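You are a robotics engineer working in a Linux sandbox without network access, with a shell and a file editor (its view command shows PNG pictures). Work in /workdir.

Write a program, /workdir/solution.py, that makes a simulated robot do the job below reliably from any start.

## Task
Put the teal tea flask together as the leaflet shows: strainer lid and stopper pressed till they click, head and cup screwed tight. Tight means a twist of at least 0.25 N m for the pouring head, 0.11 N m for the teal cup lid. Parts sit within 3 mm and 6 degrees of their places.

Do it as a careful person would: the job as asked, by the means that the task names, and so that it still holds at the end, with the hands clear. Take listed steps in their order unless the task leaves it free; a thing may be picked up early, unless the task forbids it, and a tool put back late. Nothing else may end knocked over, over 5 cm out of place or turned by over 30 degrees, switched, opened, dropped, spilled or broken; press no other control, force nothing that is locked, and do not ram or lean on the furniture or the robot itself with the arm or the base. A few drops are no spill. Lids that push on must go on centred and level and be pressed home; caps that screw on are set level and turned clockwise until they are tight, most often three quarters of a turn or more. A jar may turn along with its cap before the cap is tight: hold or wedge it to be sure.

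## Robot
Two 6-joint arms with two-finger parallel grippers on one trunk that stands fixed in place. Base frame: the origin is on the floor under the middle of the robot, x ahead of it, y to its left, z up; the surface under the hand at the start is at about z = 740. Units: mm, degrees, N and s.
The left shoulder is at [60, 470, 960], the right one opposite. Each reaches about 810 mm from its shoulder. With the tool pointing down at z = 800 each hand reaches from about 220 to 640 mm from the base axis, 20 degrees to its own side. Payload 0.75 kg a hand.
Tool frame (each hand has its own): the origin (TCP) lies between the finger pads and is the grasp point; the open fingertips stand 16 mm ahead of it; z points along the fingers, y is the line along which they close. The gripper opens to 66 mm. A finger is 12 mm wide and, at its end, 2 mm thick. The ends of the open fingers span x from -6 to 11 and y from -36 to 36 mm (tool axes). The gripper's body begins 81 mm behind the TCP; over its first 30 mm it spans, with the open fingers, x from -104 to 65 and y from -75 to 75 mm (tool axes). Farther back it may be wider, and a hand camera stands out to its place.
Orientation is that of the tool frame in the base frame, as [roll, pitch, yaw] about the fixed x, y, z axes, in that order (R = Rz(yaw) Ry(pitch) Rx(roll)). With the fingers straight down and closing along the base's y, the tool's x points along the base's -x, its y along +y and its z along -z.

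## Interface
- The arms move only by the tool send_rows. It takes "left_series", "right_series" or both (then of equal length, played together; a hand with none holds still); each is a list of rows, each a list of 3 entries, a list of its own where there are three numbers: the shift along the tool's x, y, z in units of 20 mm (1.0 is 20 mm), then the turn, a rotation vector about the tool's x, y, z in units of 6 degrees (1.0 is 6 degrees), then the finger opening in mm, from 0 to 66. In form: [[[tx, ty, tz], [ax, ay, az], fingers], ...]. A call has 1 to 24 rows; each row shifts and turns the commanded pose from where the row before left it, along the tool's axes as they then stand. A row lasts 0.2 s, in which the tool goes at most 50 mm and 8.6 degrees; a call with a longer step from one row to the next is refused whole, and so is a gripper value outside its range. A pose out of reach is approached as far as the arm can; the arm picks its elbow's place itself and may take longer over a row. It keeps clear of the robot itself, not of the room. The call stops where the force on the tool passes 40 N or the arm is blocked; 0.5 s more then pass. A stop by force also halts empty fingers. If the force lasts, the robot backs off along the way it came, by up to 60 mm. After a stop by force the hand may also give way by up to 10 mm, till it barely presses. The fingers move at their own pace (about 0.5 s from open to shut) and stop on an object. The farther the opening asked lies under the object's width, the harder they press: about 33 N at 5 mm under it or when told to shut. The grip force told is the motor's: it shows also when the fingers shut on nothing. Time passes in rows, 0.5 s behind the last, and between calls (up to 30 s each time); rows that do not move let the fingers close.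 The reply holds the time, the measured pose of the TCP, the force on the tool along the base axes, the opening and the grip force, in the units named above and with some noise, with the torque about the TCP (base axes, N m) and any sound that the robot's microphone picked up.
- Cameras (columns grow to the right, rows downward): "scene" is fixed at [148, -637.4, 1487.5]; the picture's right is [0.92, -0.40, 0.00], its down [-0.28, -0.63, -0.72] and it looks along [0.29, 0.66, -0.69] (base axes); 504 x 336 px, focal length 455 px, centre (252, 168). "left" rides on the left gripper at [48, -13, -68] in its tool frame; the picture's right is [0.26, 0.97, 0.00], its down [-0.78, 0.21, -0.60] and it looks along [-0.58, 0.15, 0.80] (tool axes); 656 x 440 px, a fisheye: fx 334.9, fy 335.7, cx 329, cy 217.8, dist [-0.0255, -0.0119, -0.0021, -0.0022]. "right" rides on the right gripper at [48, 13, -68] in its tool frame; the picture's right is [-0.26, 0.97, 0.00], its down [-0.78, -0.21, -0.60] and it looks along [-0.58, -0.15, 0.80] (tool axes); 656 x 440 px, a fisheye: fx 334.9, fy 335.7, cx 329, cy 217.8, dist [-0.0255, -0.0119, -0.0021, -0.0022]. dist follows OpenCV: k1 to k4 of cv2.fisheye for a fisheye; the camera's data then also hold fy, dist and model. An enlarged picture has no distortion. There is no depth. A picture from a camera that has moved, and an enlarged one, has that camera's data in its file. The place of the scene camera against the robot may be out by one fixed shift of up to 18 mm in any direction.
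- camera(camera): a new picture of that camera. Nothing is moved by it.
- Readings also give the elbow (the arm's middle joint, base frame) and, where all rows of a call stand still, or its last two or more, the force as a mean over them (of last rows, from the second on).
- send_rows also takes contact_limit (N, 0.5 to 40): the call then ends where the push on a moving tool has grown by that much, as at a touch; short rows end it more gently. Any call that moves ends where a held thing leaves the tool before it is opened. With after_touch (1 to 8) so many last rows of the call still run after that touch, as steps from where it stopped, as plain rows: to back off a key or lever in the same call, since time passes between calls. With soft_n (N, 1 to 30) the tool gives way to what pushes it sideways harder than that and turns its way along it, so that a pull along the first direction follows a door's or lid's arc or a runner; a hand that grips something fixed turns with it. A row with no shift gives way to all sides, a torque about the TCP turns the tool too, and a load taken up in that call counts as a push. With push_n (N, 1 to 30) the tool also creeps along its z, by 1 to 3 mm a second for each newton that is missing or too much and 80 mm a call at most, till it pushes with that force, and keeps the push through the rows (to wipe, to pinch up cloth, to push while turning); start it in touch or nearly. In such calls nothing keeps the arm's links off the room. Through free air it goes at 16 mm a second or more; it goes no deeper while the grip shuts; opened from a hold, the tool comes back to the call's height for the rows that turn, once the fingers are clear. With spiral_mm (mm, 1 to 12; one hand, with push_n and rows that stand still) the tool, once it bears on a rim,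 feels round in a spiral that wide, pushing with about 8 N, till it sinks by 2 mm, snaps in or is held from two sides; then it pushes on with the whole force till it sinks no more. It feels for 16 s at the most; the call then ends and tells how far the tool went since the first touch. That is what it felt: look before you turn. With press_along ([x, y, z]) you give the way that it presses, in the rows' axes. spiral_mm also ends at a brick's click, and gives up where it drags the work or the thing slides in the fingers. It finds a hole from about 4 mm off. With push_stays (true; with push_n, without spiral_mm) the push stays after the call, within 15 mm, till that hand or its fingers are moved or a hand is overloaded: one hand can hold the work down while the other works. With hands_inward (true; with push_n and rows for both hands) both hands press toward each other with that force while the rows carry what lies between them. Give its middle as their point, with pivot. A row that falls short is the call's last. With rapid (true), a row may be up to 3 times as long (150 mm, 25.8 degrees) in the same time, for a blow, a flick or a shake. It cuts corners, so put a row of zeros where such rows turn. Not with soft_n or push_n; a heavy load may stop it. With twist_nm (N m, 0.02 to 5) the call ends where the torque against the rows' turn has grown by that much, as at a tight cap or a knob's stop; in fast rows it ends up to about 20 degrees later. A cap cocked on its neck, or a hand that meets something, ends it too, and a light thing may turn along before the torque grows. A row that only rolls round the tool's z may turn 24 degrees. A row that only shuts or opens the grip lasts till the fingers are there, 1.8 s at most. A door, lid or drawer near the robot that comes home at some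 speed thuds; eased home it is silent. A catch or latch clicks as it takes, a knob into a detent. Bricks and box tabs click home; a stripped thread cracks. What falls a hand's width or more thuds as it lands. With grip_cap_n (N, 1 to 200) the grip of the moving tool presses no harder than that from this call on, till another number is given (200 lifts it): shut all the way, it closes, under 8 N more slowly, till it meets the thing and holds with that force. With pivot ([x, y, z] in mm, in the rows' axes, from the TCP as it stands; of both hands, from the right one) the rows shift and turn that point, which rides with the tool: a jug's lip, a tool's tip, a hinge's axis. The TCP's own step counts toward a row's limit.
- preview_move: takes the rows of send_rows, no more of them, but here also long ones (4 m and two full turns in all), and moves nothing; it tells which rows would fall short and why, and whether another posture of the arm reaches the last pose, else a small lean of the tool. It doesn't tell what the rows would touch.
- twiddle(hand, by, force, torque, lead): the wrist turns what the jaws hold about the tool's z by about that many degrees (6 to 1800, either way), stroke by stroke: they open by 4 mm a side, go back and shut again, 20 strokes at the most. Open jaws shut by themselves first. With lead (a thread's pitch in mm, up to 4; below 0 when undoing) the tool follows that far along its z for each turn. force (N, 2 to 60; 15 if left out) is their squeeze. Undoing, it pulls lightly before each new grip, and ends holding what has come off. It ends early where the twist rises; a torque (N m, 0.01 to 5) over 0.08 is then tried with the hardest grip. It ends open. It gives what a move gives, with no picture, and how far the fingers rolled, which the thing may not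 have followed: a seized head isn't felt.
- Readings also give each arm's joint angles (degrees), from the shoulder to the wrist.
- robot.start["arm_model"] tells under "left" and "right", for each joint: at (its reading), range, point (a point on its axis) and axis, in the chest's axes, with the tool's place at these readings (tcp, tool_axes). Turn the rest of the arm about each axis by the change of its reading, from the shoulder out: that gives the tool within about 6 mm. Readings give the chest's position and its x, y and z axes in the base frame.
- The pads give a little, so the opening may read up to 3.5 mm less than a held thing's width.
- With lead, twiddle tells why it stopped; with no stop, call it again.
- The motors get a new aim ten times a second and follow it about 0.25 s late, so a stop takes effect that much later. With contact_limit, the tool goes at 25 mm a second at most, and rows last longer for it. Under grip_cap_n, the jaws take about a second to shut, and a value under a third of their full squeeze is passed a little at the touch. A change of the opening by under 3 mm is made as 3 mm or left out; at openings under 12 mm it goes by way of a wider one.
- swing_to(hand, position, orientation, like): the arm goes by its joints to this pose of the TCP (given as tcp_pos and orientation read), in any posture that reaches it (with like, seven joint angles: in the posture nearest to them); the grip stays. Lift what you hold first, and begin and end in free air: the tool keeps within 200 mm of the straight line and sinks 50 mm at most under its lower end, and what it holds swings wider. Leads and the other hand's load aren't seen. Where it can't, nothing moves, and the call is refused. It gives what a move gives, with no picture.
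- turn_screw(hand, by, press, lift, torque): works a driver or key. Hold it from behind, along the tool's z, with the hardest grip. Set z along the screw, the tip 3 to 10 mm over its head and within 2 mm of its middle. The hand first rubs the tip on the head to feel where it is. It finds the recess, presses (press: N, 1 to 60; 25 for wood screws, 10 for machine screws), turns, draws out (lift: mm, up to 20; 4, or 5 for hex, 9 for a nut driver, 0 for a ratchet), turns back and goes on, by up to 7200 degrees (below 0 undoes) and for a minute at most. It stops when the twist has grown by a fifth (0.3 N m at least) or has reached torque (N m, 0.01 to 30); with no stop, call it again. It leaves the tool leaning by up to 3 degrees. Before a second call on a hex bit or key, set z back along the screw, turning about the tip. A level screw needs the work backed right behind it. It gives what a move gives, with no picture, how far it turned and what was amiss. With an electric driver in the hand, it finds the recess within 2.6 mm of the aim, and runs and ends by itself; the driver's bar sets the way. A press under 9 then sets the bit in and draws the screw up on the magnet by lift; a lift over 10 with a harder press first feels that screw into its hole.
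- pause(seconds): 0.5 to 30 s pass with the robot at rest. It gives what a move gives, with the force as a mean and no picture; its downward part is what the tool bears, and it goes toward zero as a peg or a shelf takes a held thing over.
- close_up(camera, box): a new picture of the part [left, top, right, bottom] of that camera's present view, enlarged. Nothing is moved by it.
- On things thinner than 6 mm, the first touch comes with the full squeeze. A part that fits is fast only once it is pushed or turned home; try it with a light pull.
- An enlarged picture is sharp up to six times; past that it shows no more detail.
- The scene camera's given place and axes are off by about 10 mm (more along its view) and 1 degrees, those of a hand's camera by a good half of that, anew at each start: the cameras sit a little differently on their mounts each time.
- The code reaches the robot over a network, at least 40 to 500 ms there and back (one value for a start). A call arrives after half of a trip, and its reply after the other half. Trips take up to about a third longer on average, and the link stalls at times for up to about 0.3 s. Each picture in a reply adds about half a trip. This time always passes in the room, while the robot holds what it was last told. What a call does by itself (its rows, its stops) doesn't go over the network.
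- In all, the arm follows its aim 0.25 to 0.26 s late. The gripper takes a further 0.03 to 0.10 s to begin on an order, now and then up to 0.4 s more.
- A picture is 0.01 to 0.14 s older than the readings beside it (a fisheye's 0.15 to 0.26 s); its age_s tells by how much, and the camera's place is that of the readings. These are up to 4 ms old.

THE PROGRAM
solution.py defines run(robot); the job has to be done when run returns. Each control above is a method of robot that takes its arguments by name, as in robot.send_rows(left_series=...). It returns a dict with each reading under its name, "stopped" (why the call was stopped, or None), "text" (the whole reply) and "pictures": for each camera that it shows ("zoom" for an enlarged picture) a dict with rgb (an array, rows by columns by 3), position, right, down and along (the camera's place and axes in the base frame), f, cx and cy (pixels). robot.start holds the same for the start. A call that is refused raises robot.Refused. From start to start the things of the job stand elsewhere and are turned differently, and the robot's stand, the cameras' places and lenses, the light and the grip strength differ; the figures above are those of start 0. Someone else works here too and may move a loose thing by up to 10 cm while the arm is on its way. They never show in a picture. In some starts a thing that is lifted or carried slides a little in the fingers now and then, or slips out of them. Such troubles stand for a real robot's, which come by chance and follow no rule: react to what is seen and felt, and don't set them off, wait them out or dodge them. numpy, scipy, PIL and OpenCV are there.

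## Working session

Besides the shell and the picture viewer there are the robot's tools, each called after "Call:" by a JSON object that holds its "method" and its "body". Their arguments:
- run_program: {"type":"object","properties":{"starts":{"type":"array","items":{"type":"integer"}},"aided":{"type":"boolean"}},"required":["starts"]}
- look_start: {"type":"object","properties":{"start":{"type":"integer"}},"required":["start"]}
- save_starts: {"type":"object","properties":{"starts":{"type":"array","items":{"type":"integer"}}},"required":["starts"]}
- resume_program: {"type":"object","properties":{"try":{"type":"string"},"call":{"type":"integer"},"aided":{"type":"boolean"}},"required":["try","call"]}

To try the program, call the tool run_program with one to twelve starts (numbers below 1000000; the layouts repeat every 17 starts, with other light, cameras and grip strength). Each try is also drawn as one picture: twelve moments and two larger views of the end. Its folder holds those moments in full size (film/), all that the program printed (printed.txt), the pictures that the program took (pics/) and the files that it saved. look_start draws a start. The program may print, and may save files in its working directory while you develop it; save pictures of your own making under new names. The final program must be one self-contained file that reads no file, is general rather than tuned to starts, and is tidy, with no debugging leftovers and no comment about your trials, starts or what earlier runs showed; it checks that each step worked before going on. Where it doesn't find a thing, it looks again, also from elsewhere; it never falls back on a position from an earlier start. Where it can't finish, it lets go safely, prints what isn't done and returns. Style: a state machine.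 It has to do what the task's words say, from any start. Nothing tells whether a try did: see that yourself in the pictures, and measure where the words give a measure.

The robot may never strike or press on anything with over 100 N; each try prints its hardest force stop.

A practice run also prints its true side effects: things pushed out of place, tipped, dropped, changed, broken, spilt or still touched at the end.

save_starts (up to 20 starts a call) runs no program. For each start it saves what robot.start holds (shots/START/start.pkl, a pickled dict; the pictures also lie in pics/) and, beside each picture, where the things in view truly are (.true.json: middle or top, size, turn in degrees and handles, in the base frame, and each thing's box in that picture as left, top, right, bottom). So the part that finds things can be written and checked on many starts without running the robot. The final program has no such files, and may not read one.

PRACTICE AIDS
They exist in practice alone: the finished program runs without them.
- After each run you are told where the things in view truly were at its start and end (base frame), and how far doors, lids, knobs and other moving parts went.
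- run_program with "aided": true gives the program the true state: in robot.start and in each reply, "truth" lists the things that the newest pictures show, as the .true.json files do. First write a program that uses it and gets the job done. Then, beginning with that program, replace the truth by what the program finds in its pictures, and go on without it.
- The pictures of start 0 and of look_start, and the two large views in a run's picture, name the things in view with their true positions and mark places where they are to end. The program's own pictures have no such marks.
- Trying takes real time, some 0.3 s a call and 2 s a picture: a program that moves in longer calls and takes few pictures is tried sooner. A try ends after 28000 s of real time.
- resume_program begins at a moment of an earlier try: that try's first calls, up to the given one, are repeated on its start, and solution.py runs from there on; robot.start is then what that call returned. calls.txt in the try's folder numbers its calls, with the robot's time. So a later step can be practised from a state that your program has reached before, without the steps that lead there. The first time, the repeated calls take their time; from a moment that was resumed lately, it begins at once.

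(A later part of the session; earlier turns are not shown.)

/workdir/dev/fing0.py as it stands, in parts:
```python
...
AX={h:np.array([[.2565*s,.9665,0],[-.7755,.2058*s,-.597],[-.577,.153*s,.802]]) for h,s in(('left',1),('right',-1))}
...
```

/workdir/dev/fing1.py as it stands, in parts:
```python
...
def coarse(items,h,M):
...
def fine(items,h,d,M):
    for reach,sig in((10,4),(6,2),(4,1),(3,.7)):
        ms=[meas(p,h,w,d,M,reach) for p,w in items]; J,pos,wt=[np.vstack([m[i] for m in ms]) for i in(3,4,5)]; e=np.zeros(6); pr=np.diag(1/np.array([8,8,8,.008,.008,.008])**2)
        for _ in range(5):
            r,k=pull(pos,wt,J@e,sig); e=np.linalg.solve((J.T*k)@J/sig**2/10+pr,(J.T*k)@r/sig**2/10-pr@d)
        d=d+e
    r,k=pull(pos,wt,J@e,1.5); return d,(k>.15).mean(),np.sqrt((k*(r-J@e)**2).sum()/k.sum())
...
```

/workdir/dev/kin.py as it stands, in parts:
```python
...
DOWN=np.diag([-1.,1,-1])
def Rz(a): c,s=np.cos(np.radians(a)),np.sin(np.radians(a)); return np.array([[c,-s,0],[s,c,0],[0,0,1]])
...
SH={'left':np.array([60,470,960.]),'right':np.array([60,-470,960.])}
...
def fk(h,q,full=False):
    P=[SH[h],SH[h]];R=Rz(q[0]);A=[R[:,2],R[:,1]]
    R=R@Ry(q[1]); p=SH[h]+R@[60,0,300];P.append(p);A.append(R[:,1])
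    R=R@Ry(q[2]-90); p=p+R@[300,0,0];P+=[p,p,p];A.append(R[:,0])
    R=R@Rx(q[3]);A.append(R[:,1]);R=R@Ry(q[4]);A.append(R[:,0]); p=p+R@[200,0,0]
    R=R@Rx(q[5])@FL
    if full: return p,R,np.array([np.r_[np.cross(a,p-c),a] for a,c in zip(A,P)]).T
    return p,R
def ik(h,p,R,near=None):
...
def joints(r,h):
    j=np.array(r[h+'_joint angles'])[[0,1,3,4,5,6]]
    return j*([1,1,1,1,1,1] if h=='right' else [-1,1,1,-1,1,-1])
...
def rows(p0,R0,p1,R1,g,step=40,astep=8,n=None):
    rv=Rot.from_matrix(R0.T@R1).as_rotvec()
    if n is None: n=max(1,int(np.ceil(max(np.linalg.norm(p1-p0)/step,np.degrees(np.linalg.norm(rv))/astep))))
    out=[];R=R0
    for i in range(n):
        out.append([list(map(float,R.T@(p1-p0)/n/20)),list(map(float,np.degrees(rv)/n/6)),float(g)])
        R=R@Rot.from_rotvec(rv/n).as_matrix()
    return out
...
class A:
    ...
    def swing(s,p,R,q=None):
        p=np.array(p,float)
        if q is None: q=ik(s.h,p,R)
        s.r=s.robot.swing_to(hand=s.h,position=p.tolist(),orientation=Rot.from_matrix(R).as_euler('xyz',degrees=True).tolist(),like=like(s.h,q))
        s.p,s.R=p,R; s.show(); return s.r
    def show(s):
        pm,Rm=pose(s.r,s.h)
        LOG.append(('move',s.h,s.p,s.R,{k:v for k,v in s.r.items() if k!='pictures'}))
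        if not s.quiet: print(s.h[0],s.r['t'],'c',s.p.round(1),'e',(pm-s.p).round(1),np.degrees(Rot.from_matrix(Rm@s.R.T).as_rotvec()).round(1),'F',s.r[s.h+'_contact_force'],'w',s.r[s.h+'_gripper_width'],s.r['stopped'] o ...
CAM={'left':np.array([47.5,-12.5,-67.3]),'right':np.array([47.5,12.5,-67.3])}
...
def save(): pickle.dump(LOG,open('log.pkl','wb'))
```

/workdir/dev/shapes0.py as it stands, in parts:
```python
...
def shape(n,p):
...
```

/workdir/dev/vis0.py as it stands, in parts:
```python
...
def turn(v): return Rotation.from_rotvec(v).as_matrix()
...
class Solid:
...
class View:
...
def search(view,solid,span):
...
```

```bash
cd /workdir; cat > /tmp/k.py <<'E'
import sys,glob; sys.path.insert(0,'/workdir/dev')
from kin import *
np.set_printoptions(linewidth=220,suppress=True,precision=2)
for st in(3,2,21):
  D=pickle.load(open(f'runs/009_start{st}/fr.pkl','rb'))
  for i in range(0,len(D),4):
    h,q=D[i][:2]; J=fk(h,q,True)[2]
    E=[joints(d[4],h)-q for d in D[i:i+4]]
    if st==3 or i//4%9 in(0,3,6): print(st,h[0],(-J[2,[1,2,4]]).round(0),'+fast',E[0],'+slow',E[1],'-slow',E[3], (E[2]-E[3])[1].round(2))
E
python3 /tmp/k.py; cat > /tmp/r.py <<'E'
import sys; sys.path.insert(0,'/workdir/dev')
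from fing1 import *; from shapes0 import *
par=pickle.load(open('dev/par.pkl','rb')); sh=shape('pouring head',par['pouring head'])
for st in(3,2):
  L=pickle.load(open(f'runs/009_start{st}/log.pkl','rb'))
  for h in('left','right'):
    Z=[e for e in L if e[0]=='zoom' and e[1]==h]; S=None; P=[]
    for e in Z:
        v=View(e[3]); t=[t for t in e[6] if t['name']=='pouring head'][0]
        if S is None: S=search(v,Solid(sh,np.r_[t['centre'][:2],740]),200)
        S=fit(v,S); P.append(S.middle); print(st,h,e[2],(S.middle-P[0]).round(2),((S.middle-P[0])@v.R.T).round(2),np.degrees(S.axis[:2]).round(2),round(S.score,2),v.eye)
E
python3 /tmp/r.py
```

```text
3 l [300. 277.   0.] +fast [-0.1   2.11 -0.26 -0.5  -0.24 -0.  ] +slow [ 0.1   1.91 -0.26 -0.3  -0.04  0.1 ] -slow [ 0.2   0.01  0.64 -0.    0.46  0.2 ] -0.1
3 l [400. 285.  -0.] +fast [-0.2   2.24 -0.01 -0.1  -0.34 -0.2 ] +slow [-0.2   2.24  0.19 -0.   -0.54 -0.1 ] -slow [ 0.1   0.24  0.49  0.3   0.56 -0.1 ] 0.3
3 l [480. 295.  -0.] +fast [-0.2   2.74  0.04 -0.1  -0.27 -0.5 ] +slow [-0.1   2.44  0.34 -0.   -0.27 -0.2 ] -slow [0.1  0.24 0.84 0.2  0.33 0.1 ] 0.1
3 l [540. 300.  -0.] +fast [ 0.2   3.09 -0.12 -0.4  -0.28  0.1 ] +slow [-0.2   2.69  0.38 -0.3  -0.08 -0.  ] -slow [-0.    0.79  0.18  0.2   0.62 -0.  ] -0.1
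3 l [547. 341.  41.] +fast [-0.17  3.03 -0.28 -0.24 -0.09  0.09] +slow [-0.07  3.03 -0.38 -0.44  0.01  0.09] -slow [0.03 0.23 1.12 0.06 0.11 0.09] 0.2
3 l [620. 396. 100.] +fast [-0.    3.18 -0.34 -0.2   0.26 -0.1 ] +slow [-0.2   3.18 -0.24  0.1  -0.04 -0.6 ] -slow [0.1  0.48 0.66 0.2  0.66 0.4 ] 0.1
3 l [660. 413. 115.] +fast [ 0.2   3.22 -0.35 -0.2   0.33  0.5 ] +slow [-0.1   3.22 -0.15 -0.3   0.13  0.2 ] -slow [0.1  0.72 0.15 0.3  0.73 0.1 ] -0.4
3 l [478. 384. -17.] +fast [-0.11  2.34 -0.3  -0.03 -0.22 -0.39] +slow [-0.21  2.24 -0.2   0.57 -0.12 -0.79] -slow [ 0.19 -0.16  1.   -0.43  0.38  0.81] 0.4
3 l [560. 419. 173.] +fast [-0.3   2.62 -0.32 -1.4   0.3   1.5 ] +slow [ 0.2   2.62 -0.22  5.5  -0.   -5.4 ] -slow [-0.    0.42  0.38 -5.1   0.7   5.2 ] -0.2
3 r [300. 277.   0.] +fast [-0.6   1.81 -0.16  0.   -0.24 -0.5 ] +slow [-0.1   1.71 -0.16  0.1  -0.14 -0.3 ] -slow [ 0.1  -0.29  1.04  0.    0.06  0.2 ] 0.6
3 r [400. 285.   0.] +fast [-0.4   2.04  0.19 -0.2  -0.34 -0.4 ] +slow [-0.1   2.14 -0.01 -0.2  -0.14 -0.2 ] -slow [ 0.1   0.34  0.69  0.2   0.36 -0.1 ] 0.0
3 r [480. 295.  -0.] +fast [-0.1   2.74 -0.26 -0.2   0.03  0.  ] +slow [-0.1   2.84 -0.26 -0.3   0.13 -0.2 ] -slow [0.2  0.14 1.24 0.1  0.13 0.1 ] -0.2
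3 r [540. 300.  -0.] +fast [-0.1   3.19 -0.82 -0.3   0.12 -0.2 ] +slow [-0.2   3.19 -0.32 -0.3  -0.28 -0.4 ] -slow [ 0.1   0.39  0.88  0.1  -0.18 -0.1 ] 0.5
3 r [547. 341.  41.] +fast [-0.17  2.93 -0.18 -0.34  0.01 -0.01] +slow [-0.17  3.03 -0.48 -0.34 -0.09 -0.01] -slow [0.03 0.43 0.72 0.06 0.41 0.09] -0.3
3 r [620. 396. 100.] +fast [ 0.    3.18 -0.44 -0.4   0.06  0.  ] +slow [-0.1   2.98 -0.14 -0.2   0.26 -0.2 ] -slow [ 0.1   0.48  0.66  0.3   0.06 -0.2 ] -0.6
3 r [660. 413. 115.] +fast [-0.1   3.12  0.15 -0.5  -0.17  0.1 ] +slow [-0.    3.22 -0.15 -0.5   0.03  0.3 ] -slow [ 0.1   0.42  0.75 -0.1   0.13  0.2 ] 0.6
3 r [478. 384. -17.] +fast [-0.31  2.24 -0.4   1.27 -0.32 -1.29] +slow [-0.31  1.94 -0.1   0.57 -0.42 -0.89] -slow [-0.21  0.24  0.9  -0.53 -0.42  0.41] -0.1
3 r [560. 419. 173.] +fast [ 0.1   2.52 -0.02  2.4  -0.2  -2.3 ] +slow [-0.1   2.62 -0.22  0.3  -0.1  -0.5 ] -slow [ 0.1   0.62  0.28  0.5   0.5  -0.4 ] -0.4
2 l [300. 277.   0.] +fast [-0.3   1.91 -0.26 -0.   -0.24 -0.5 ] +slow [-0.    1.81 -0.16 -0.4  -0.24 -0.1 ] -slow [ 0.1   0.11  0.64  0.1   0.36 -0.1 ] -0.1
2 l [540. 300.  -0.] +fast [-0.1   2.89 -0.02 -0.2  -0.18 -0.1 ] +slow [-0.2   3.29 -0.42 -0.   -0.08 -0.2 ] -slow [-0.    0.79  0.08 -0.   -0.08 -0.1 ] -0.1
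2 l [660. 413. 115.] +fast [-0.2   3.22 -0.05  0.1   0.03 -0.1 ] +slow [-0.2   3.22  0.05 -0.   -0.07 -0.1 ] -slow [ 0.1   0.72  0.05  0.4   0.93 -0.2 ] 0.0
2 r [300. 277.   0.] +fast [-0.1   1.81 -0.26 -0.4  -0.24 -0.2 ] +slow [ 0.    1.51 -0.16 -0.3  -0.14  0.  ] -slow [0.   0.21 0.74 0.2  0.26 0.  ] 0.0
2 r [540. 300.  -0.] +fast [ 0.    2.79  0.08 -0.1  -0.28  0.2 ] +slow [-0.2   2.79  0.08  0.    0.12 -0.1 ] -slow [ 0.    1.09 -0.32  0.2   0.52 -0.3 ] -0.7
2 r [660. 413. 115.] +fast [-0.1   3.22 -0.45 -0.4   0.23  0.1 ] +slow [-0.1   3.02  0.05  0.   -0.27 -0.2 ] -slow [-0.    1.02 -0.05  0.4   0.73 -0.2 ] -0.2
21 l [300. 277.   0.] +fast [-0.2   1.81  0.04 -0.1  -0.34 -0.  ] +slow [-0.    1.61 -0.06 -0.3  -0.24  0.3 ] -slow [-0.1   0.21  0.54  0.3   0.56 -0.1 ] 0.2
21 l [540. 300.  -0.] +fast [-0.1   3.09 -0.32 -0.2  -0.08 -0.2 ] +slow [-0.3   3.09 -0.42  0.1   0.22 -0.2 ] -slow [0.1  0.39 0.88 0.2  0.02 0.2 ] -0.2
21 l [660. 413. 115.] +fast [-0.2   3.52 -0.75  0.2   0.53 -0.1 ] +slow [-0.1   3.32 -0.35 -0.1   0.23  0.  ] -slow [ 0.1   0.52  0.65 -0.1   0.23  0.  ] -0.1
21 r [300. 277.   0.] +fast [-0.3   1.61  0.04 -0.1  -0.24 -0.5 ] +slow [ 0.1   1.71 -0.16 -0.1  -0.24  0.  ] -slow [ 0.    0.01  0.64 -0.2   0.06  0.  ] 0.2
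21 r [540. 300.  -0.] +fast [-0.2   2.69  0.28  0.   -0.48 -0.3 ] +slow [ 0.    2.69  0.38 -0.5  -0.38 -0.2 ] -slow [0.2  0.59 0.48 0.   0.22 0.1 ] 0.2
21 r [660. 413. 115.] +fast [-0.2   3.42 -0.55  0.   -0.07 -0.3 ] +slow [-0.1   3.52 -0.85 -0.4   0.43  0.1 ] -slow [-0.    0.62  0.25  0.4   0.73 -0.3 ] 0.1
3 left (0, 1) [0. 0. 0.] [0. 0. 0.] [2.37 1.03] 0.99 [339.8 126.3 884.6]
3 left (0, -1) [ 0.14 -0.24  0.36] [-0.15  0.43 -0.04] [2.34 1.07] 0.99 [340.9 127.3 883.7]
3 left (1, 1) [ 0.1  -0.26  0.35] [-0.19  0.4  -0.04] [2.36 1.06] 0.99 [340.4 126.5 884.9]
3 left (1, -1) [1.45 0.31 0.4 ] [1.02 1.05 0.49] [2.29 0.95] 0.97 [338.9 130.1 867.9]
3 left (2, 1) [0.91 0.39 0.58] [0.78 0.84 0.01] [2.35 0.98] 0.98 [339.6 128.1 870.1]
3 left (2, -1) [1.02 0.3  0.65] [0.76 0.99 0.07] [2.29 0.98] 0.98 [338.9 128.8 871.4]
3 left (3, 1) [1.18 0.34 0.5 ] [0.88 0.95 0.26] [2.33 0.96] 0.99 [339.5 127.6 871.9]
3 left (3, -1) [1.12 0.12 0.23] [0.68 0.78 0.5 ] [2.33 0.98] 0.99 [339.4 128.3 871.4]
3 left (4, 1) [1.03 0.03 0.25] [0.55 0.77 0.47] [2.32 0.98] 0.99 [340.1 127.7 872.2]
3 left (4, -1) [0.97 0.29 0.42] [0.74 0.79 0.2 ] [2.32 0.97] 1.0 [339.4 128.3 873. ]
3 left (5, 1) [0.85 0.33 0.47] [0.71 0.73 0.08] [2.29 0.97] 0.99 [339.5 127.5 873.5]
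3 left (5, -1) [0.74 0.19 0.4 ] [0.54 0.67 0.11] [2.36 0.98] 0.99 [339.6 127.5 874. ]
3 right (0, 1) [0. 0. 0.] [0. 0. 0.] [-3.84  2.21] 0.97 [349.7 -67.3 884.2]
3 right (0, -1) [-0.24  0.1   0.11] [ 0.23 -0.01 -0.16] [-3.87  2.2 ] 0.99 [349.2 -67.8 883.3]
3 right (1, 1) [-0.09 -0.11  0.38] [-0.01  0.21 -0.35] [-3.87  2.21] 0.98 [348.8 -67.3 886.1]
3 right (1, -1) [-2.39  1.5  -0.12] [ 2.61 -0.88 -0.6 ] [-3.75  2.1 ] 0.98 [345.6 -71.8 862.5]
3 right (2, 1) [-1.39  0.93  0.  ] [ 1.58 -0.44 -0.38] [-3.79  2.17] 0.98 [348.5 -68.1 868.7]
3 right (2, -1) [-2.25  1.36 -0.11] [ 2.41 -0.85 -0.6 ] [-3.76  2.14] 0.98 [345.6 -71.9 865.2]
3 right (3, 1) [-1.69  1.25  0.11] [ 2.02 -0.4  -0.46] [-3.79  2.14] 0.97 [346.9 -71.5 866.7]
3 right (3, -1) [-2.    1.05 -0.22] [ 2.02 -0.91 -0.52] [-3.78  2.13] 0.97 [345.7 -70.1 868. ]
3 right (4, 1) [-1.44  1.02  0.16] [ 1.68 -0.31 -0.47] [-3.78  2.15] 0.98 [347.2 -70.1 869.2]
3 right (4, -1) [-1.43  0.59 -0.18] [ 1.31 -0.72 -0.43] [-3.79  2.14] 0.98 [346.5 -70.5 870.5]
3 right (5, 1) [-1.26  0.83 -0.04] [ 1.42 -0.42 -0.3 ] [-3.81  2.17] 0.98 [347.9 -69.4 870.9]
3 right (5, -1) [-1.51  0.79 -0.02] [ 1.53 -0.58 -0.5 ] [-3.8   2.14] 0.98 [347.4 -69.2 871. ]
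2 left (0, 1) [0. 0. 0.] [0. 0. 0.] [1.34 3.2 ] 0.99 [337.9  71.7 884.6]
2 left (0, -1) [0.14 0.06 0.39] [ 0.11  0.35 -0.19] [1.31 3.19] 1.0 [339.4  73.4 882.9]
2 left (1, 1) [-0.04 -0.2   0.18] [-0.19  0.18 -0.04] [1.32 3.25] 0.99 [338.5  73.1 885.1]
2 left (1, -1) [1.85 1.59 0.99] [ 2.33  1.17 -0.35] [1.1  3.07] 1.0 [335.9  76.1 862.4]
2 left (2, 1) [1.29 1.45 0.43] [ 1.91  0.52 -0.23] [1.2  3.06] 1.0 [337.2  73.8 866.3]
2 left (2, -1) [1.95 1.69 0.91] [ 2.48  1.13 -0.29] [1.12 3.02] 1.0 [334.9  77.2 864.8]
2 left (3, 1) [1.5  1.71 0.64] [ 2.23  0.69 -0.38] [1.18 3.05] 1.0 [335.2  75.3 866.9]
2 left (3, -1) [1.29 1.34 0.76] [ 1.81  0.78 -0.39] [1.14 3.08] 1.0 [336.   75.7 867.3]
2 left (4, 1) [1.19 1.48 0.47] [ 1.87  0.48 -0.33] [1.2  3.08] 0.99 [336.9  74.1 868.6]
2 left (4, -1) [1.24 1.47 0.51] [ 1.9   0.52 -0.33] [1.15 3.06] 0.99 [335.6  76.  869.4]
2 left (5, 1) [0.94 1.23 0.43] [ 1.53  0.4  -0.32] [1.21 3.08] 0.99 [336.4  74.2 870.1]
2 left (5, -1) [0.83 1.17 0.4 ] [ 1.41  0.32 -0.35] [1.2  3.09] 0.99 [336.1  74.8 870.7]
2 right (0, 1) [0. 0. 0.] [0. 0. 0.] [0.12 2.06] 0.93 [ 332.2 -126.7  884.1]
2 right (0, -1) [0.29 0.53 0.31] [0.3  0.57 0.22] [0.11 2.02] 0.94 [ 330.4 -126.5  882.5]
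2 right (1, 1) [0.08 0.41 0.03] [0.29 0.19 0.22] [0.12 2.09] 0.94 [ 330.6 -127.5  885.1]
2 right (1, -1) [-0.29  1.87  0.02] [1.72 0.48 0.63] [0.32 1.96] 0.91 [ 328.7 -130.4  867.3]
2 right (2, 1) [0.01 1.42 0.05] [1.18 0.51 0.61] [0.29 2.  ] 0.92 [ 330.1 -128.8  870.2]
2 right (2, -1) [-0.41  2.09 -0.09] [1.96 0.38 0.72] [0.36 1.93] 0.93 [ 327.2 -130.7  869.3]
2 right (3, 1) [-0.59  1.76 -0.21] [1.79 0.08 0.56] [0.33 1.98] 0.94 [ 328.  -129.7  870.3]
2 right (3, -1) [-0.28  1.76  0.16] [1.63 0.54 0.5 ] [0.3  1.98] 0.93 [ 328.7 -129.2  871.8]
2 right (4, 1) [-0.01  1.3  -0.17] [1.08 0.29 0.68] [0.28 2.07] 0.93 [ 329.4 -128.6  872.1]
2 right (4, -1) [-0.41  1.42 -0.16] [1.4  0.12 0.49] [0.31 1.99] 0.92 [ 328.9 -129.5  872.8]
2 right (5, 1) [-0.23  1.68 -0.22] [1.51 0.26 0.76] [0.28 2.  ] 0.93 [ 329.1 -128.6  873.1]
2 right (5, -1) [-0.19  1.55 -0.1 ] [1.4  0.31 0.63] [0.28 2.  ] 0.92 [ 329.  -128.1  873.6]
```

```bash
cd /workdir; cat > /tmp/r.py <<'E'
import sys; sys.path.insert(0,'/workdir/dev')
from fing1 import *; from shapes0 import *
par=pickle.load(open('dev/par.pkl','rb')); sh=shape('pouring head',{k:v*48.4/48.93 for k,v in par['pouring head'].items()})
M,D=pickle.load(open('dev/fm1.pkl','rb')); M=M+[3.3,0,0]
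for st in(3,2):
  L=pickle.load(open(f'runs/009_start{st}/log.pkl','rb')); s=pickle.load(open(f'shots/{st}/start.pkl','rb'))
  for h in('left','right'):
    it=[(s['pictures'][h],66.)]; d,sc=coarse(it,h,M); d,s2,rms=fine(it,h,np.r_[d,0,0,0],M)
    Z=[e for e in L if e[0]=='zoom' and e[1]==h]; S=None; O=[]
    for e in Z:
        v=View(e[3]); t=[t for t in e[6] if t['name']=='pouring head'][0]
        if S is None: S=search(v,Solid(sh,np.r_[t['centre'][:2],740]),200)
        S=fit(v,S); R=v.R.T@AX[h]; R=Rot.from_matrix(R).as_matrix(); q=ik(h,v.eye-R@CAM[h],R,joints(e[4],h))
        O.append((q,v.R@(S.middle-v.eye),v.R@S.axis)); 
    def res(x):
        r=[]
        for q,m,a in O:
            p,R=fk(h,q+x[:6]); C=R@turn(d[3:])@AX[h].T
            r+=list((p+R@(CAM[h]+d[:3])+C@(m*[1,1,1+x[9]])-x[6:9])/.2)+list(np.degrees(C@a)[:2]/.2)
        return np.r_[r,x[:6]/[1,.7,.7,2,1.5,4],(x[8]-764.2)/.5,x[9]/.01]
    o=least_squares(res,np.r_[np.zeros(6),S.middle,0]); print(st,h,o.x.round(3),t['centre']); print((o.fun[:60].reshape(12,5)*.2).round(2).T)
E
python3 /tmp/r.py
```

```text
3 left [ -0.     -0.146   0.271   2.265  -0.822   2.013 476.429  43.206 764.211   0.001] [470.0, 34.0, 764.0]
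[[-0.02 -0.04  0.05  0.02 -0.2  -0.1   0.21  0.06  0.09  0.03 -0.01 -0.09]
 [ 0.08 -0.02 -0.09 -0.09  0.1   0.06  0.12 -0.14 -0.17  0.07  0.11 -0.03]
 [-0.05  0.17  0.23 -0.17  0.09  0.11  0.02 -0.25 -0.18 -0.05  0.06  0.02]
 [-0.01 -0.02 -0.02  0.    0.04 -0.    0.01  0.02  0.01  0.01 -0.03  0.04]
 [ 0.    0.04  0.03 -0.01  0.    0.01 -0.02  0.   -0.01 -0.01 -0.01 -0.02]]
3 right [ -0.     -0.137   0.157   4.743   0.783   0.108 452.198  48.564 764.12    0.004] [470.0, 34.0, 764.0]
[[ 0.02 -0.1  -0.19 -0.03  0.12 -0.13  0.25 -0.24  0.19  0.07  0.16 -0.11]
 [ 0.01 -0.01 -0.09  0.17  0.06  0.09  0.05 -0.01  0.05 -0.24 -0.05 -0.04]
 [-0.12 -0.01  0.23  0.   -0.01 -0.04  0.12 -0.15  0.16 -0.1  -0.05 -0.04]
 [-0.01 -0.03 -0.03  0.01 -0.    0.   -0.01  0.01 -0.01 -0.01 -0.02 -0.02]
 [ 0.01  0.01  0.   -0.04  0.01  0.01  0.01 -0.02 -0.01 -0.02  0.   -0.02]]
2 left [ -0.      0.157  -0.544   2.073   1.645   4.892 461.217 -22.448 764.129   0.004] [458.0, -31.0, 764.0]
[[ 0.09 -0.12 -0.06  0.1   0.13  0.19  0.06 -0.07  0.16 -0.14 -0.1  -0.26]
 [-0.02  0.07 -0.01 -0.23  0.06 -0.14  0.02 -0.09  0.17  0.12  0.06 -0.02]
 [-0.21 -0.03 -0.2   0.3  -0.11  0.24  0.13  0.15 -0.04 -0.05 -0.09 -0.11]
 [-0.03 -0.02 -0.03 -0.01  0.01 -0.01  0.01 -0.03 -0.02  0.    0.01  0.01]
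 [ 0.01  0.02  0.03  0.05 -0.01 -0.01  0.01  0.   -0.01  0.01 -0.02  0.01]]
2 right [ -0.      0.089   0.151  -1.097  -1.749   7.084 464.499 -32.481 764.199   0.004] [458.0, -31.0, 764.0]
[[-0.14  0.08  0.    0.13  0.2   0.04 -0.27  0.    0.15 -0.1  -0.02 -0.09]
 [-0.16 -0.12  0.04 -0.08 -0.06  0.01  0.02  0.13 -0.08 -0.1   0.21  0.19]
 [ 0.06  0.22  0.01  0.07  0.01 -0.02 -0.15  0.27 -0.11 -0.07 -0.23 -0.06]
 [-0.04 -0.04  0.01 -0.01  0.03  0.02  0.01 -0.01  0.02  0.01  0.02  0.01]
 [-0.05 -0.03 -0.    0.01  0.01 -0.    0.01 -0.01  0.05  0.    0.01 -0.02]]
```

```bash
cd /workdir
cat > dev/expC.py <<'E'

def lag(h,q,d):
    lev=-fk(h,q,True)[2][2]
    mid=np.array([0,.08+.0029*lev[1],.25,0,.05+.0017*lev[4],0]); half=np.array([.12,.42+.0013*lev[1],.4,.18,.25,.2])
    return mid-half*d
def fused(r,h):
    q=joints(r,h); p,R,J=fk(h,q,True); J=J[:3]*np.pi/180
    return q+J.T@np.linalg.solve(J@J.T+np.eye(3)*4,np.array(r[h+'_tcp_pos'])-p)
def jgo(a,qs,**kw):
    rr=[]
    for q in qs:
        p,R=fk(a.h,q); rr+=rows(a.p,a.R,p,R,a.g); a.p,a.R=p,R
    for i in range(0,len(rr),24): a.r=a.robot.send_rows(**{a.h+'_series':rr[i:i+24]},**kw)
    a.show()
def run(robot):
    np.set_printoptions(linewidth=200,suppress=True,precision=2)
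    L=A(robot,'left'); Rr=A(robot,'right'); L.quiet=Rr.quiet=True
    def park(a): a.swing([280,SH[a.h][1]*.85,1020],DOWN)
    park(L);park(Rr); a=L; h='left'; rng=np.random.default_rng(0)
    P=np.array([320,0,920.]); R=Rz(-60)@DOWN
    for mode in('step','dither','decay'):
        a.swing(P+[0,0,60],R); q=ik(h,P,R); aim=q-lag(h,q,np.array([0,1,0,0,0,0])); jgo(a,[aim]*3); d=np.array([0,1.,0,0,0,0])
        for k in range(7):
            T=P+np.r_[rng.uniform(-3,3,2),-2*k]; qt=ik(h,T,R); out=[]
            for it in range(5):
                q=fused(a.r,h); e=qt-q
                if mode=='step':
                    nd=np.where(np.abs(e)>[.02,.1,.04,.05,.05,.3],np.sign(e),0); mv=nd!=0
                    aim=aim+np.where(mv,e-.75*(lag(h,q,nd)-lag(h,q,d)),0); d=np.where(mv,nd,d); jgo(a,[aim]*2)
                else:
                    half=lag(h,q,0)-lag(h,q,1); half[1]=0
                    if it==0 and k==0: aim=qt-lag(h,q,np.array([0,1,0,0,0,0]))
                    else: aim=aim+e*[1,e[1]>0,1,1,1,1]
                    amp=[1.6]*6 if mode=='dither' else np.linspace(2.5,1,12)
                    jgo(a,[aim+half*m*(-1)**i for i,m in enumerate(amp)]+[aim]*2)
                q=fused(a.r,h); p,Rm=fk(h,q); out.append('%5.2f %5.2f %5.1f (%.2f)'%(*(p-T),np.degrees(np.hypot(*Rm[:2,2]))))
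                if k in(1,2): print('      e',e,'moved',e-(qt-q),'q-aim',q-aim)
            print(mode,k,' | '.join(out))
    save()
E
cat dev/kin.py dev/expC.py > solution.py
```

```text
(no output)
```

Call:
{"method": "run_program", "body": {"starts": [3], "aided": true}}

```text
start 3: the program ran to its end; ended at 261 s after 113 calls; force stops 0; side effects: none; picture: runs/010_start3/film.png
truly, at the start (base frame, mm): teal flask body middle [503.0, -98.0, 802.0], turned 137.0 degrees; grip sleeve middle [306.0, 143.0, 765.0], turned 79.0 degrees; orange seal middle [505.0, 257.0, 754.0], turned -72.0 degrees; carry ring middle [474.0, 352.0, 755.0], turned 108.0 degrees; leaf basket middle [378.0, -97.0, 770.0], turned 15.0 degrees; strainer lid middle [424.0, 143.0, 750.0], turned 48.0 degrees; pouring head middle [470.0, 34.0, 764.0], turned 165.0 degrees; red stopper middle [382.0, -12.0, 749.0], turned 107.0 degrees; teal cup lid middle [405.0, -174.0, 765.0], turned -23.0 degrees; ring rest middle [488.0, 310.0, 746.0], turned -72.0 degrees; leaflet middle [737.0, 8.0, 873.0], turned -86.0 degrees
truly, at the end (base frame, mm): teal flask body middle [503.0, -98.0, 802.0], turned 137.0 degrees; grip sleeve middle [306.0, 143.0, 765.0], turned 79.0 degrees; orange seal middle [505.0, 257.0, 754.0], turned -72.0 degrees; carry ring middle [474.0, 352.0, 755.0], turned 108.0 degrees; leaf basket middle [378.0, -97.0, 770.0], turned 15.0 degrees; strainer lid middle [424.0, 143.0, 750.0], turned 48.0 degrees; pouring head middle [470.0, 34.0, 764.0], turned 165.0 degrees; red stopper middle [382.0, -12.0, 749.0], turned 107.0 degrees; teal cup lid middle [405.0, -174.0, 765.0], turned -23.0 degrees; ring rest middle [488.0,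 310.0, 746.0], turned -72.0 degrees; leaflet middle [737.0, 8.0, 873.0], turned -86.0 degrees
94  -3.7 (0.47) | -0.17  0.22  -7.3 (0.58)
dither 6  0.35  1.69 -10.8 (1.20) | -1.74  2.54 -14.1 (1.57) | -1.26  2.10 -11.5 (1.51) |  0.74 -0.56  -8.7 (0.71) | -0.74  1.08 -10.8 (1.27)
decay 0 -0.19 -0.14  -9.9 (1.11) | -0.38  2.04 -14.0 (1.48) | -0.88  1.05 -11.6 (1.34) |  0.11  0.52 -11.4 (1.04) | -1.77  1.12 -11.3 (1.45)
      e [ 0.03 -0.78 -0.4   0.   -0.27 -0.18] moved [ 0.08 -0.06 -0.02 -0.01 -0.94 -0.3 ] q-aim [ 0.04  1.66  0.57 -0.11 -0.43  0.07]
      e [-0.05 -0.72 -0.38  0.01  0.67  0.12] moved [-0.22 -0.06 -0.09 -0.01  0.84 -0.1 ] q-aim [-0.13  1.6   0.86 -0.13 -0.26 -0.15]
      e [ 0.17 -0.66 -0.29  0.02 -0.17  0.22] moved [ 0.18 -0.01 -0.34  0.13 -0.03  0.4 ] q-aim [-0.13  1.59  0.81 -0.02 -0.12  0.03]
      e [-0.01 -0.65  0.05 -0.11 -0.14 -0.18] moved [-0.04 -0.03 -0.78 -0.22  0.19 -0.2 ] q-aim [-0.17  1.56 -0.01 -0.13  0.21  0.  ]
      e [ 0.04 -0.62  0.82  0.11 -0.32  0.02] moved [ 0.12 -0.01  0.99  0.21 -0.6   0.1 ] q-aim [-0.08  1.55  0.16 -0.02 -0.07  0.08]
decay 1  0.50  0.03  -8.7 (0.42) | -2.57  1.20  -7.7 (1.11) | -0.01  0.91  -5.9 (0.75) |  0.20 -1.87  -1.5 (0.16) |  0.89  0.73  -6.6 (0.51)
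      e [-0.29 -1.43  1.68 -0.1  -0.76 -0.29] moved [-0.15 -0.02  2.1  -0.18 -0.9  -0.1 ] q-aim [ 0.06  1.53  0.57 -0.1  -0.21  0.27]
      e [-0.14 -1.41 -0.41  0.08  0.14 -0.19] moved [-0.23 -0.02 -0.6   0.09  0.31 -0.4 ] q-aim [-0.03  1.51  0.38 -0.09 -0.03  0.05]
      e [ 0.09 -1.39  0.19 -0.01 -0.18  0.21] moved [0.18 0.01 0.21 0.09 0.21 0.4 ] q-aim [0.06 1.52 0.4  0.01 0.35 0.24]
      e [-0.1  -1.39 -0.02 -0.1  -0.38 -0.19] moved [-0.1   0.    0.16 -0.2  -0.64 -0.3 ] q-aim [ 0.05  1.52  0.58 -0.09  0.09  0.12]
      e [ 0.01 -1.39 -0.18  0.1   0.26  0.11] moved [-0.1  -0.08 -0.46  0.2   0.22  0.  ] q-aim [-0.05  1.44  0.3   0.01  0.05  0.01]
decay 2 -0.31  2.72 -15.2 (1.69) | -1.19  0.52 -11.9 (1.37) | -0.18  2.91 -13.0 (1.79) | -0.90  0.75 -13.9 (1.32) | -0.49 -0.47 -10.8 (1.00)
decay 3  0.69  0.09  -3.4 (0.26) | -0.92 -0.28  -5.8 (0.32) |  0.16  0.61  -2.7 (0.50) | -0.83  0.50  -2.3 (0.57) | -0.10 -0.72  -3.3 (0.15)
decay 4 -1.39  3.50 -14.4 (1.71) | -0.00 -0.97  -6.7 (0.77) | -0.70  1.70 -13.6 (1.23) |  0.03 -0.08  -8.3 (0.91) | -1.49  1.13 -11.6 (1.25)
decay 5  1.31  1.11  -0.9 (0.06) | -1.29  0.18  -2.8 (0.15) |  1.41 -0.40   5.0 (0.24) | -0.97 -1.42   1.5 (0.26) |  0.92 -0.02  -1.1 (0.18)
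decay 6  0.10  0.40  -0.8 (0.26) | -1.31  0.04  -1.1 (0.46) |  1.52  1.33  -5.5 (0.17) | -1.57  0.58  -2.5 (0.53) |  0.99  0.93  -0.8 (0.36)
```

```bash
cd /workdir; cat runs/010_start3/printed.txt
```

```text
step 0 -1.42 -0.36   0.6 (0.44) | -0.31 -0.27  -0.7 (0.10) |  0.71  0.37  -0.6 (0.22) |  0.20  0.39  -0.2 (0.12) | -0.52 -1.16   2.7 (0.55)
      e [-0.41  0.26  0.42  0.28 -0.2  -0.35] moved [-0.4  -0.03  1.28  0.6  -0.76 -0.4 ] q-aim [ 0.1   0.93  0.23  0.07 -0.03  0.05]
      e [-0.    0.29 -0.86 -0.32  0.56  0.05] moved [-0.02 -0.01 -0.42 -0.51  0.58  0.  ] q-aim [ 0.08  0.63  1.27  0.15 -0.38  0.05]
      e [ 0.02  0.3  -0.44  0.19 -0.02  0.05] moved [-0.05  0.01 -0.36  0.28  0.04  0.  ] q-aim [ 0.03  0.33  1.34 -0.03 -0.34  0.05]
      e [ 0.07  0.3  -0.08 -0.09 -0.06  0.05] moved [ 0.16  0.24 -0.65 -0.18  0.08  0.1 ] q-aim [-0.06  0.27  0.77  0.16  0.17  0.15]
      e [-0.09  0.06  0.58  0.09 -0.14 -0.05] moved [-0.05  0.01  0.72  0.18 -0.38 -0.1 ] q-aim [ 0.16  0.28  0.32 -0.02 -0.07  0.05]
step 1  0.37  1.72  -1.7 (0.32) | -1.52  1.04   0.6 (0.25) | -0.44  0.11   2.4 (0.18) |  1.38 -1.38   3.6 (0.50) |  0.81  0.11  -0.3 (0.17)
      e [ 0.66 -0.54  1.3  -0.1  -0.61  0.76] moved [ 0.7  -0.1   1.98 -0.2  -0.92  1.  ] q-aim [ 0.02  2.4   1.    0.15 -0.38 -0.  ]
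      e [-0.04 -0.44 -0.68  0.1   0.31 -0.24] moved [-0.08 -0.2  -0.71  0.31  0.59  0.  ] q-aim [ 0.16  2.65  1.57  0.09 -0.48 -0.  ]
      e [ 0.04 -0.24  0.03 -0.2  -0.28 -0.24] moved [ 0.04 -0.2  -0.32 -0.52 -0.02  0.1 ] q-aim [-0.03  2.7   1.25  0.04  0.15  0.1 ]
      e [ 0.   -0.05  0.35  0.32 -0.26 -0.34] moved [ 0.07 -0.08 -0.06  0.33 -0.27 -0.2 ] q-aim [ 0.04  2.62  0.23 -0.22  0.14  0.54]
      e [-0.07  0.03  0.41 -0.01  0.02 -0.14] moved [-0.1  -0.07  0.79  0.1  -0.43 -0.3 ] q-aim [ 0.2   2.55  0.61 -0.12 -0.29  0.24]
step 2 -1.04  1.86  -7.6 (0.82) | -0.25  1.07  -2.1 (0.54) | -0.74 -1.00   1.4 (0.32) |  1.44 -1.24   2.5 (0.47) |  0.13 -0.01  -1.0 (0.20)
step 3  0.80 -0.82   7.0 (0.35) |  1.06 -0.01   1.3 (0.32) | -0.74  0.28  -0.2 (0.18) | -0.51 -0.76  -0.4 (0.13) | -0.00 -0.00  -0.3 (0.09)
step 4  0.07 -0.66  -0.9 (0.15) | -0.33 -0.24  -2.1 (0.21) | -0.32 -0.07  -2.0 (0.23) | -0.62  0.82  -2.6 (0.40) |  0.07  0.33  -0.2 (0.20)
step 5 -0.46  1.55   7.5 (0.78) | -1.08  1.45  -0.0 (0.17) |  0.44 -1.29  -0.5 (0.19) |  0.05 -1.53  -1.5 (0.13) |  0.75  1.23  -5.9 (0.35)
step 6  0.19  0.53  -0.3 (0.11) | -1.23 -0.24   0.7 (0.10) |  1.36 -1.70   6.0 (0.53) |  0.40 -0.46   2.1 (0.23) | -0.13  0.59  -2.6 (0.10)
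dither 0 -0.26  0.69  -5.1 (0.61) | -0.07 -1.37  -1.9 (0.21) | -0.94  1.89 -10.9 (0.88) |  0.14 -0.11  -4.5 (0.43) |  0.26 -0.10  -3.2 (0.48)
      e [ 0.2  -0.95  1.47 -0.09 -1.    0.17] moved [ 0.2   0.01  1.73 -0.1  -1.17  0.2 ] q-aim [ 0.01  1.12  0.36 -0.11 -0.21  0.14]
      e [-0.   -0.96 -0.26  0.01  0.17 -0.03] moved [-0.07 -0.03  0.59  0.01 -0.29 -0.1 ] q-aim [-0.05  1.09  1.21 -0.11 -0.68  0.07]
      e [ 0.06 -0.93 -0.85 -0.    0.47  0.07] moved [ 0.21  0.02 -1.1  -0.1   0.89  0.1 ] q-aim [ 0.09  1.11  0.97 -0.21 -0.25  0.1 ]
      e [-0.14 -0.95  0.25  0.1  -0.43 -0.03] moved [-0.24 -0.04 -0.13  0.09 -0.31 -0.1 ] q-aim [-0.01  1.08  0.59 -0.22 -0.13  0.04]
      e [ 0.1  -0.92  0.38  0.01 -0.12  0.07] moved [-0.07 -0.    0.19  0.01 -0.1  -0.1 ] q-aim [-0.17  1.08  0.41 -0.22 -0.12 -0.13]
dither 1 -0.62  1.08 -10.3 (1.04) | -1.83  2.07 -13.2 (1.32) |  0.26  1.57  -7.6 (1.14) | -0.63 -0.81  -6.7 (0.66) | -1.35 -0.71  -7.7 (0.75)
      e [-0.19 -1.12  0.94 -0.   -0.56 -0.19] moved [-0.04  0.05  0.75  0.18 -0.38  0.  ] q-aim [-0.03  1.12  0.22 -0.03  0.06  0.06]
      e [-0.15 -1.17  0.19 -0.19 -0.18 -0.19] moved [-0.09 -0.01 -0.24 -0.4  -0.33 -0.1 ] q-aim [ 0.03  1.11 -0.21 -0.24 -0.09  0.14]
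      e [-0.05 -1.16  0.43  0.21  0.15 -0.09] moved [-0.27  0.02  0.6   0.31  0.29 -0.4 ] q-aim [-0.18  1.13 -0.05 -0.14  0.04 -0.17]
      e [ 0.21 -1.18 -0.16 -0.1  -0.14  0.31] moved [ 0.25  0.03  0.23 -0.12 -0.69  0.5 ] q-aim [-0.15  1.16  0.34 -0.16 -0.5   0.01]
      e [-0.04 -1.2  -0.39  0.02  0.55 -0.19] moved [-0.    0.02 -0.18  0.04  0.51 -0.2 ] q-aim [-0.12  1.17  0.56 -0.14 -0.54 -0.  ]
dither 2  1.36  1.69  -9.9 (1.17) |  0.44 -1.28  -8.6 (0.61) | -2.48  1.13 -11.8 (1.48) | -0.15  0.82 -13.3 (1.05) | -0.58  1.79 -12.5 (1.40)
dither 3 -0.83  1.38  -7.7 (1.19) |  0.27  1.17 -10.2 (0.89) | -0.64  1.31 -10.5 (1.07) | -0.82  1.87  -8.4 (1.26) | -0.14  0.20  -9.4 (0.72)
dither 4 -0.43 -1.89  -6.4 (0.56) | -0.26  1.22 -10.4 (1.13) | -0.72  1.07 -11.4 (1.14) | -0.28  4.04 -13.6 (1.72) | -0.82 -0.10 -10.8 (0.89)
dither 5  0.66  0.94  -6.5 (0.65) | -2.27  1.78  -6.8 (1.25) |  0.65 -1.54  -4.9 (0.10) | -0.58 -0.94  -3.7 (0.47) | -0.17  0.22  -7.3 (0.58)
dither 6  0.35  1.69 -10.8 (1.20) | -1.74  2.54 -14.1 (1.57) | -1.26  2.10 -11.5 (1.51) |  0.74 -0.56  -8.7 (0.71) | -0.74  1.08 -10.8 (1.27)
decay 0 -0.19 -0.14  -9.9 (1.11) | -0.38  2.04 -14.0 (1.48) | -0.88  1.05 -11.6 (1.34) |  0.11  0.52 -11.4 (1.04) | -1.77  1.12 -11.3 (1.45)
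      e [ 0.03 -0.78 -0.4   0.   -0.27 -0.18] moved [ 0.08 -0.06 -0.02 -0.01 -0.94 -0.3 ] q-aim [ 0.04  1.66  0.57 -0.11 -0.43  0.07]
      e [-0.05 -0.72 -0.38  0.01  0.67  0.12] moved [-0.22 -0.06 -0.09 -0.01  0.84 -0.1 ] q-aim [-0.13  1.6   0.86 -0.13 -0.26 -0.15]
      e [ 0.17 -0.66 -0.29  0.02 -0.17  0.22] moved [ 0.18 -0.01 -0.34  0.13 -0.03  0.4 ] q-aim [-0.13  1.59  0.81 -0.02 -0.12  0.03]
      e [-0.01 -0.65  0.05 -0.11 -0.14 -0.18] moved [-0.04 -0.03 -0.78 -0.22  0.19 -0.2 ] q-aim [-0.17  1.56 -0.01 -0.13  0.21  0.  ]
      e [ 0.04 -0.62  0.82  0.11 -0.32  0.02] moved [ 0.12 -0.01  0.99  0.21 -0.6   0.1 ] q-aim [-0.08  1.55  0.16 -0.02 -0.07  0.08]
decay 1  0.50  0.03  -8.7 (0.42) | -2.57  1.20  -7.7 (1.11) | -0.01  0.91  -5.9 (0.75) |  0.20 -1.87  -1.5 (0.16) |  0.89  0.73  -6.6 (0.51)
      e [-0.29 -1.43  1.68 -0.1  -0.76 -0.29] moved [-0.15 -0.02  2.1  -0.18 -0.9  -0.1 ] q-aim [ 0.06  1.53  0.57 -0.1  -0.21  0.27]
      e [-0.14 -1.41 -0.41  0.08  0.14 -0.19] moved [-0.23 -0.02 -0.6   0.09  0.31 -0.4 ] q-aim [-0.03  1.51  0.38 -0.09 -0.03  0.05]
      e [ 0.09 -1.39  0.19 -0.01 -0.18  0.21] moved [0.18 0.01 0.21 0.09 0.21 0.4 ] q-aim [0.06 1.52 0.4  0.01 0.35 0.24]
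      e [-0.1  -1.39 -0.02 -0.1  -0.38 -0.19] moved [-0.1   0.    0.16 -0.2  -0.64 -0.3 ] q-aim [ 0.05  1.52  0.58 -0.09  0.09  0.12]
      e [ 0.01 -1.39 -0.18  0.1   0.26  0.11] moved [-0.1  -0.08 -0.46  0.2   0.22  0.  ] q-aim [-0.05  1.44  0.3   0.01  0.05  0.01]
decay 2 -0.31  2.72 -15.2 (1.69) | -1.19  0.52 -11.9 (1.37) | -0.18  2.91 -13.0 (1.79) | -0.90  0.75 -13.9 (1.32) | -0.49 -0.47 -10.8 (1.00)
decay 3  0.69  0.09  -3.4 (0.26) | -0.92 -0.28  -5.8 (0.32) |  0.16  0.61  -2.7 (0.50) | -0.83  0.50  -2.3 (0.57) | -0.10 -0.72  -3.3 (0.15)
decay 4 -1.39  3.50 -14.4 (1.71) | -0.00 -0.97  -6.7 (0.77) | -0.70  1.70 -13.6 (1.23) |  0.03 -0.08  -8.3 (0.91) | -1.49  1.13 -11.6 (1.25)
decay 5  1.31  1.11  -0.9 (0.06) | -1.29  0.18  -2.8 (0.15) |  1.41 -0.40   5.0 (0.24) | -0.97 -1.42   1.5 (0.26) |  0.92 -0.02  -1.1 (0.18)
decay 6  0.10  0.40  -0.8 (0.26) | -1.31  0.04  -1.1 (0.46) |  1.52  1.33  -5.5 (0.17) | -1.57  0.58  -2.5 (0.53) |  0.99  0.93  -0.8 (0.36)
```

```bash
cd /workdir; python3 - <<'E'
s=open('dev/expC.py').read()
s=s[:s.index("    for mode in(")]+'''
    q=ik(h,P,R)
    for j,st,n in((2,.1,24),(2,-.1,24),(4,.1,12),(4,-.1,12),(0,.04,12),(0,-.04,12),(5,.2,8),(1,.2,10)):
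        if st>0:
            a.swing(P+[0,0,60],R); aim=q.copy(); a.swing(P,R)
        print('joint',j,st)
        for k in range(n):
            aim[j]+=st; jgo(a,[aim]); m=fused(a.r,h); print('   %.2f'%(aim-q)[j],m-q,a.r['left_contact_force'])
    save()
'''
open('dev/expD.py','w').write(s)
E
cat dev/kin.py dev/expD.py > solution.py
```

```text
(no output)
```

Call:
{"method": "run_program", "body": {"starts": [3], "aided": true}}

```text
start 3: the program ran to its end; ended at 127 s after 126 calls; force stops 0; side effects: none; picture: runs/011_start3/film.png
truly, at the start (base frame, mm): teal flask body middle [503.0, -98.0, 802.0], turned 137.0 degrees; grip sleeve middle [306.0, 143.0, 765.0], turned 79.0 degrees; orange seal middle [505.0, 257.0, 754.0], turned -72.0 degrees; carry ring middle [474.0, 352.0, 755.0], turned 108.0 degrees; leaf basket middle [378.0, -97.0, 770.0], turned 15.0 degrees; strainer lid middle [424.0, 143.0, 750.0], turned 48.0 degrees; pouring head middle [470.0, 34.0, 764.0], turned 165.0 degrees; red stopper middle [382.0, -12.0, 749.0], turned 107.0 degrees; teal cup lid middle [405.0, -174.0, 765.0], turned -23.0 degrees; ring rest middle [488.0, 310.0, 746.0], turned -72.0 degrees; leaflet middle [737.0, 8.0, 873.0], turned -86.0 degrees
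truly, at the end (base frame, mm): teal flask body middle [503.0, -98.0, 802.0], turned 137.0 degrees; grip sleeve middle [306.0, 143.0, 765.0], turned 79.0 degrees; orange seal middle [505.0, 257.0, 754.0], turned -72.0 degrees; carry ring middle [474.0, 352.0, 755.0], turned 108.0 degrees; leaf basket middle [378.0, -97.0, 770.0], turned 15.0 degrees; strainer lid middle [424.0, 143.0, 750.0], turned 48.0 degrees; pouring head middle [470.0, 34.0, 764.0], turned 165.0 degrees; red stopper middle [382.0, -12.0, 749.0], turned 107.0 degrees; teal cup lid middle [405.0, -174.0, 765.0], turned -23.0 degrees; ring rest middle [488.0, 310.0, 746.0], turned -72.0 degrees; leaflet middle [737.0, 8.0, 873.0], turned -86.0 degrees
.16 [ 0.03  1.25 -0.02 -0.11  0.3  -0.05] [-0.4, 1.7, -0.2]
   0.20 [ 0.12  1.24  0.   -0.11  0.33 -0.05] [1.5, -4.4, 1.2]
   0.24 [ 0.13  1.25  0.02 -0.11  0.34  0.05] [-0.2, -0.5, 0.8]
   0.28 [ 0.14  1.26  0.01 -0.1   0.33  0.05] [0.3, 0.5, 0.3]
   0.32 [ 0.22  1.26  0.06 -0.11  0.27  0.05] [0.4, -2.8, 1.0]
   0.36 [ 0.22  1.23  0.11 -0.11  0.25  0.05] [-0.2, -0.1, -0.7]
   0.40 [ 0.27  1.25  0.11 -0.09  0.23  0.15] [3.3, -5.8, 1.2]
   0.44 [ 0.38  1.26  0.12 -0.09  0.24  0.25] [3.8, -6.4, 1.8]
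   0.48 [ 0.51  1.28  0.19 -0.11  0.19  0.25] [-2.8, 3.1, -1.4]
joint 0 -0.04
   0.44 [ 0.52  1.3   0.13 -0.11  0.23  0.15] [0.2, 0.6, 0.8]
   0.40 [ 0.52  1.28  0.18 -0.11  0.19  0.05] [-1.7, 0.8, -0.3]
   0.36 [ 0.52  1.31  0.13 -0.11  0.22  0.05] [-3.6, 7.2, -1.4]
   0.32 [ 0.51  1.3   0.11 -0.11  0.21  0.05] [-2.9, 5.5, -1.1]
   0.28 [ 0.47  1.29  0.1  -0.09  0.2   0.15] [-1.0, 1.8, -0.9]
   0.24 [ 0.4   1.27  0.07 -0.08  0.28  0.15] [-1.9, 2.9, -1.0]
   0.20 [ 0.27  1.29  0.03 -0.09  0.32  0.15] [-4.0, 8.8, -1.1]
   0.16 [ 0.26  1.28  0.   -0.1   0.31  0.15] [-4.4, 8.4, -1.1]
   0.12 [ 0.23  1.31 -0.06 -0.11  0.33  0.15] [-1.7, 3.2, -0.3]
   0.08 [ 0.22  1.32 -0.08 -0.11  0.35  0.15] [-0.9, 2.0, -0.7]
   0.04 [ 0.22  1.31 -0.08 -0.11  0.36  0.15] [-0.9, 3.7, -1.5]
   0.00 [ 0.21  1.32 -0.09 -0.11  0.35  0.15] [-0.7, 2.3, -0.4]
joint 5 0.2
   0.20 [ 0.12  1.34 -0.49 -0.11  0.64  0.15] [2.4, -4.8, 1.2]
   0.40 [ 0.09  1.32 -0.41 -0.08  0.43  0.25] [3.2, -4.8, 2.3]
   0.60 [ 0.08  1.36 -0.29 -0.09  0.33  0.25] [3.4, -5.4, 2.0]
   0.80 [ 0.04  1.31 -0.01 -0.1   0.23  0.45] [2.1, -4.1, 1.7]
   1.00 [ 0.03  1.32 -0.01 -0.11  0.23  0.75] [3.1, -5.0, 1.6]
   1.20 [ 0.03  1.33  0.02 -0.11  0.25  1.05] [3.0, -4.8, 0.4]
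   1.40 [ 0.03  1.31  0.08 -0.11  0.23  1.15] [1.5, -1.6, 0.9]
   1.60 [ 0.04  1.3   0.1  -0.1   0.25  1.45] [-2.1, 3.9, -1.4]
joint 1 0.2
   0.20 [ 0.04  1.34  0.22 -0.   -0.05  0.05] [2.9, -6.5, 2.4]
   0.40 [-0.02  1.31  0.3  -0.12 -0.06  0.15] [-2.2, 3.0, -0.6]
   0.60 [-0.01  1.35  0.25 -0.12 -0.03  0.15] [-1.3, 3.1, 0.1]
   0.80 [ 0.01  1.48  0.19 -0.12  0.2   0.15] [-5.2, 8.9, -1.1]
   1.00 [ 0.    1.61  0.11 -0.12  0.1   0.15] [-4.0, 8.3, -0.4]
   1.20 [ 0.02  1.72  0.09 -0.11  0.13  0.15] [-0.5, 0.4, 1.7]
   1.40 [ 0.01  1.77  0.14 -0.11  0.05  0.15] [-1.7, 1.3, 2.0]
   1.60 [ 0.01  2.03  0.14  0.09 -0.13  0.05] [-2.6, 4.1, 0.6]
   1.80 [0.02 2.58 0.14 0.09 0.25 0.05] [-5.2, 10.7, -1.2]
   2.00 [0.02 2.66 0.09 0.09 0.3  0.05] [-4.0, 7.9, -0.2]
```

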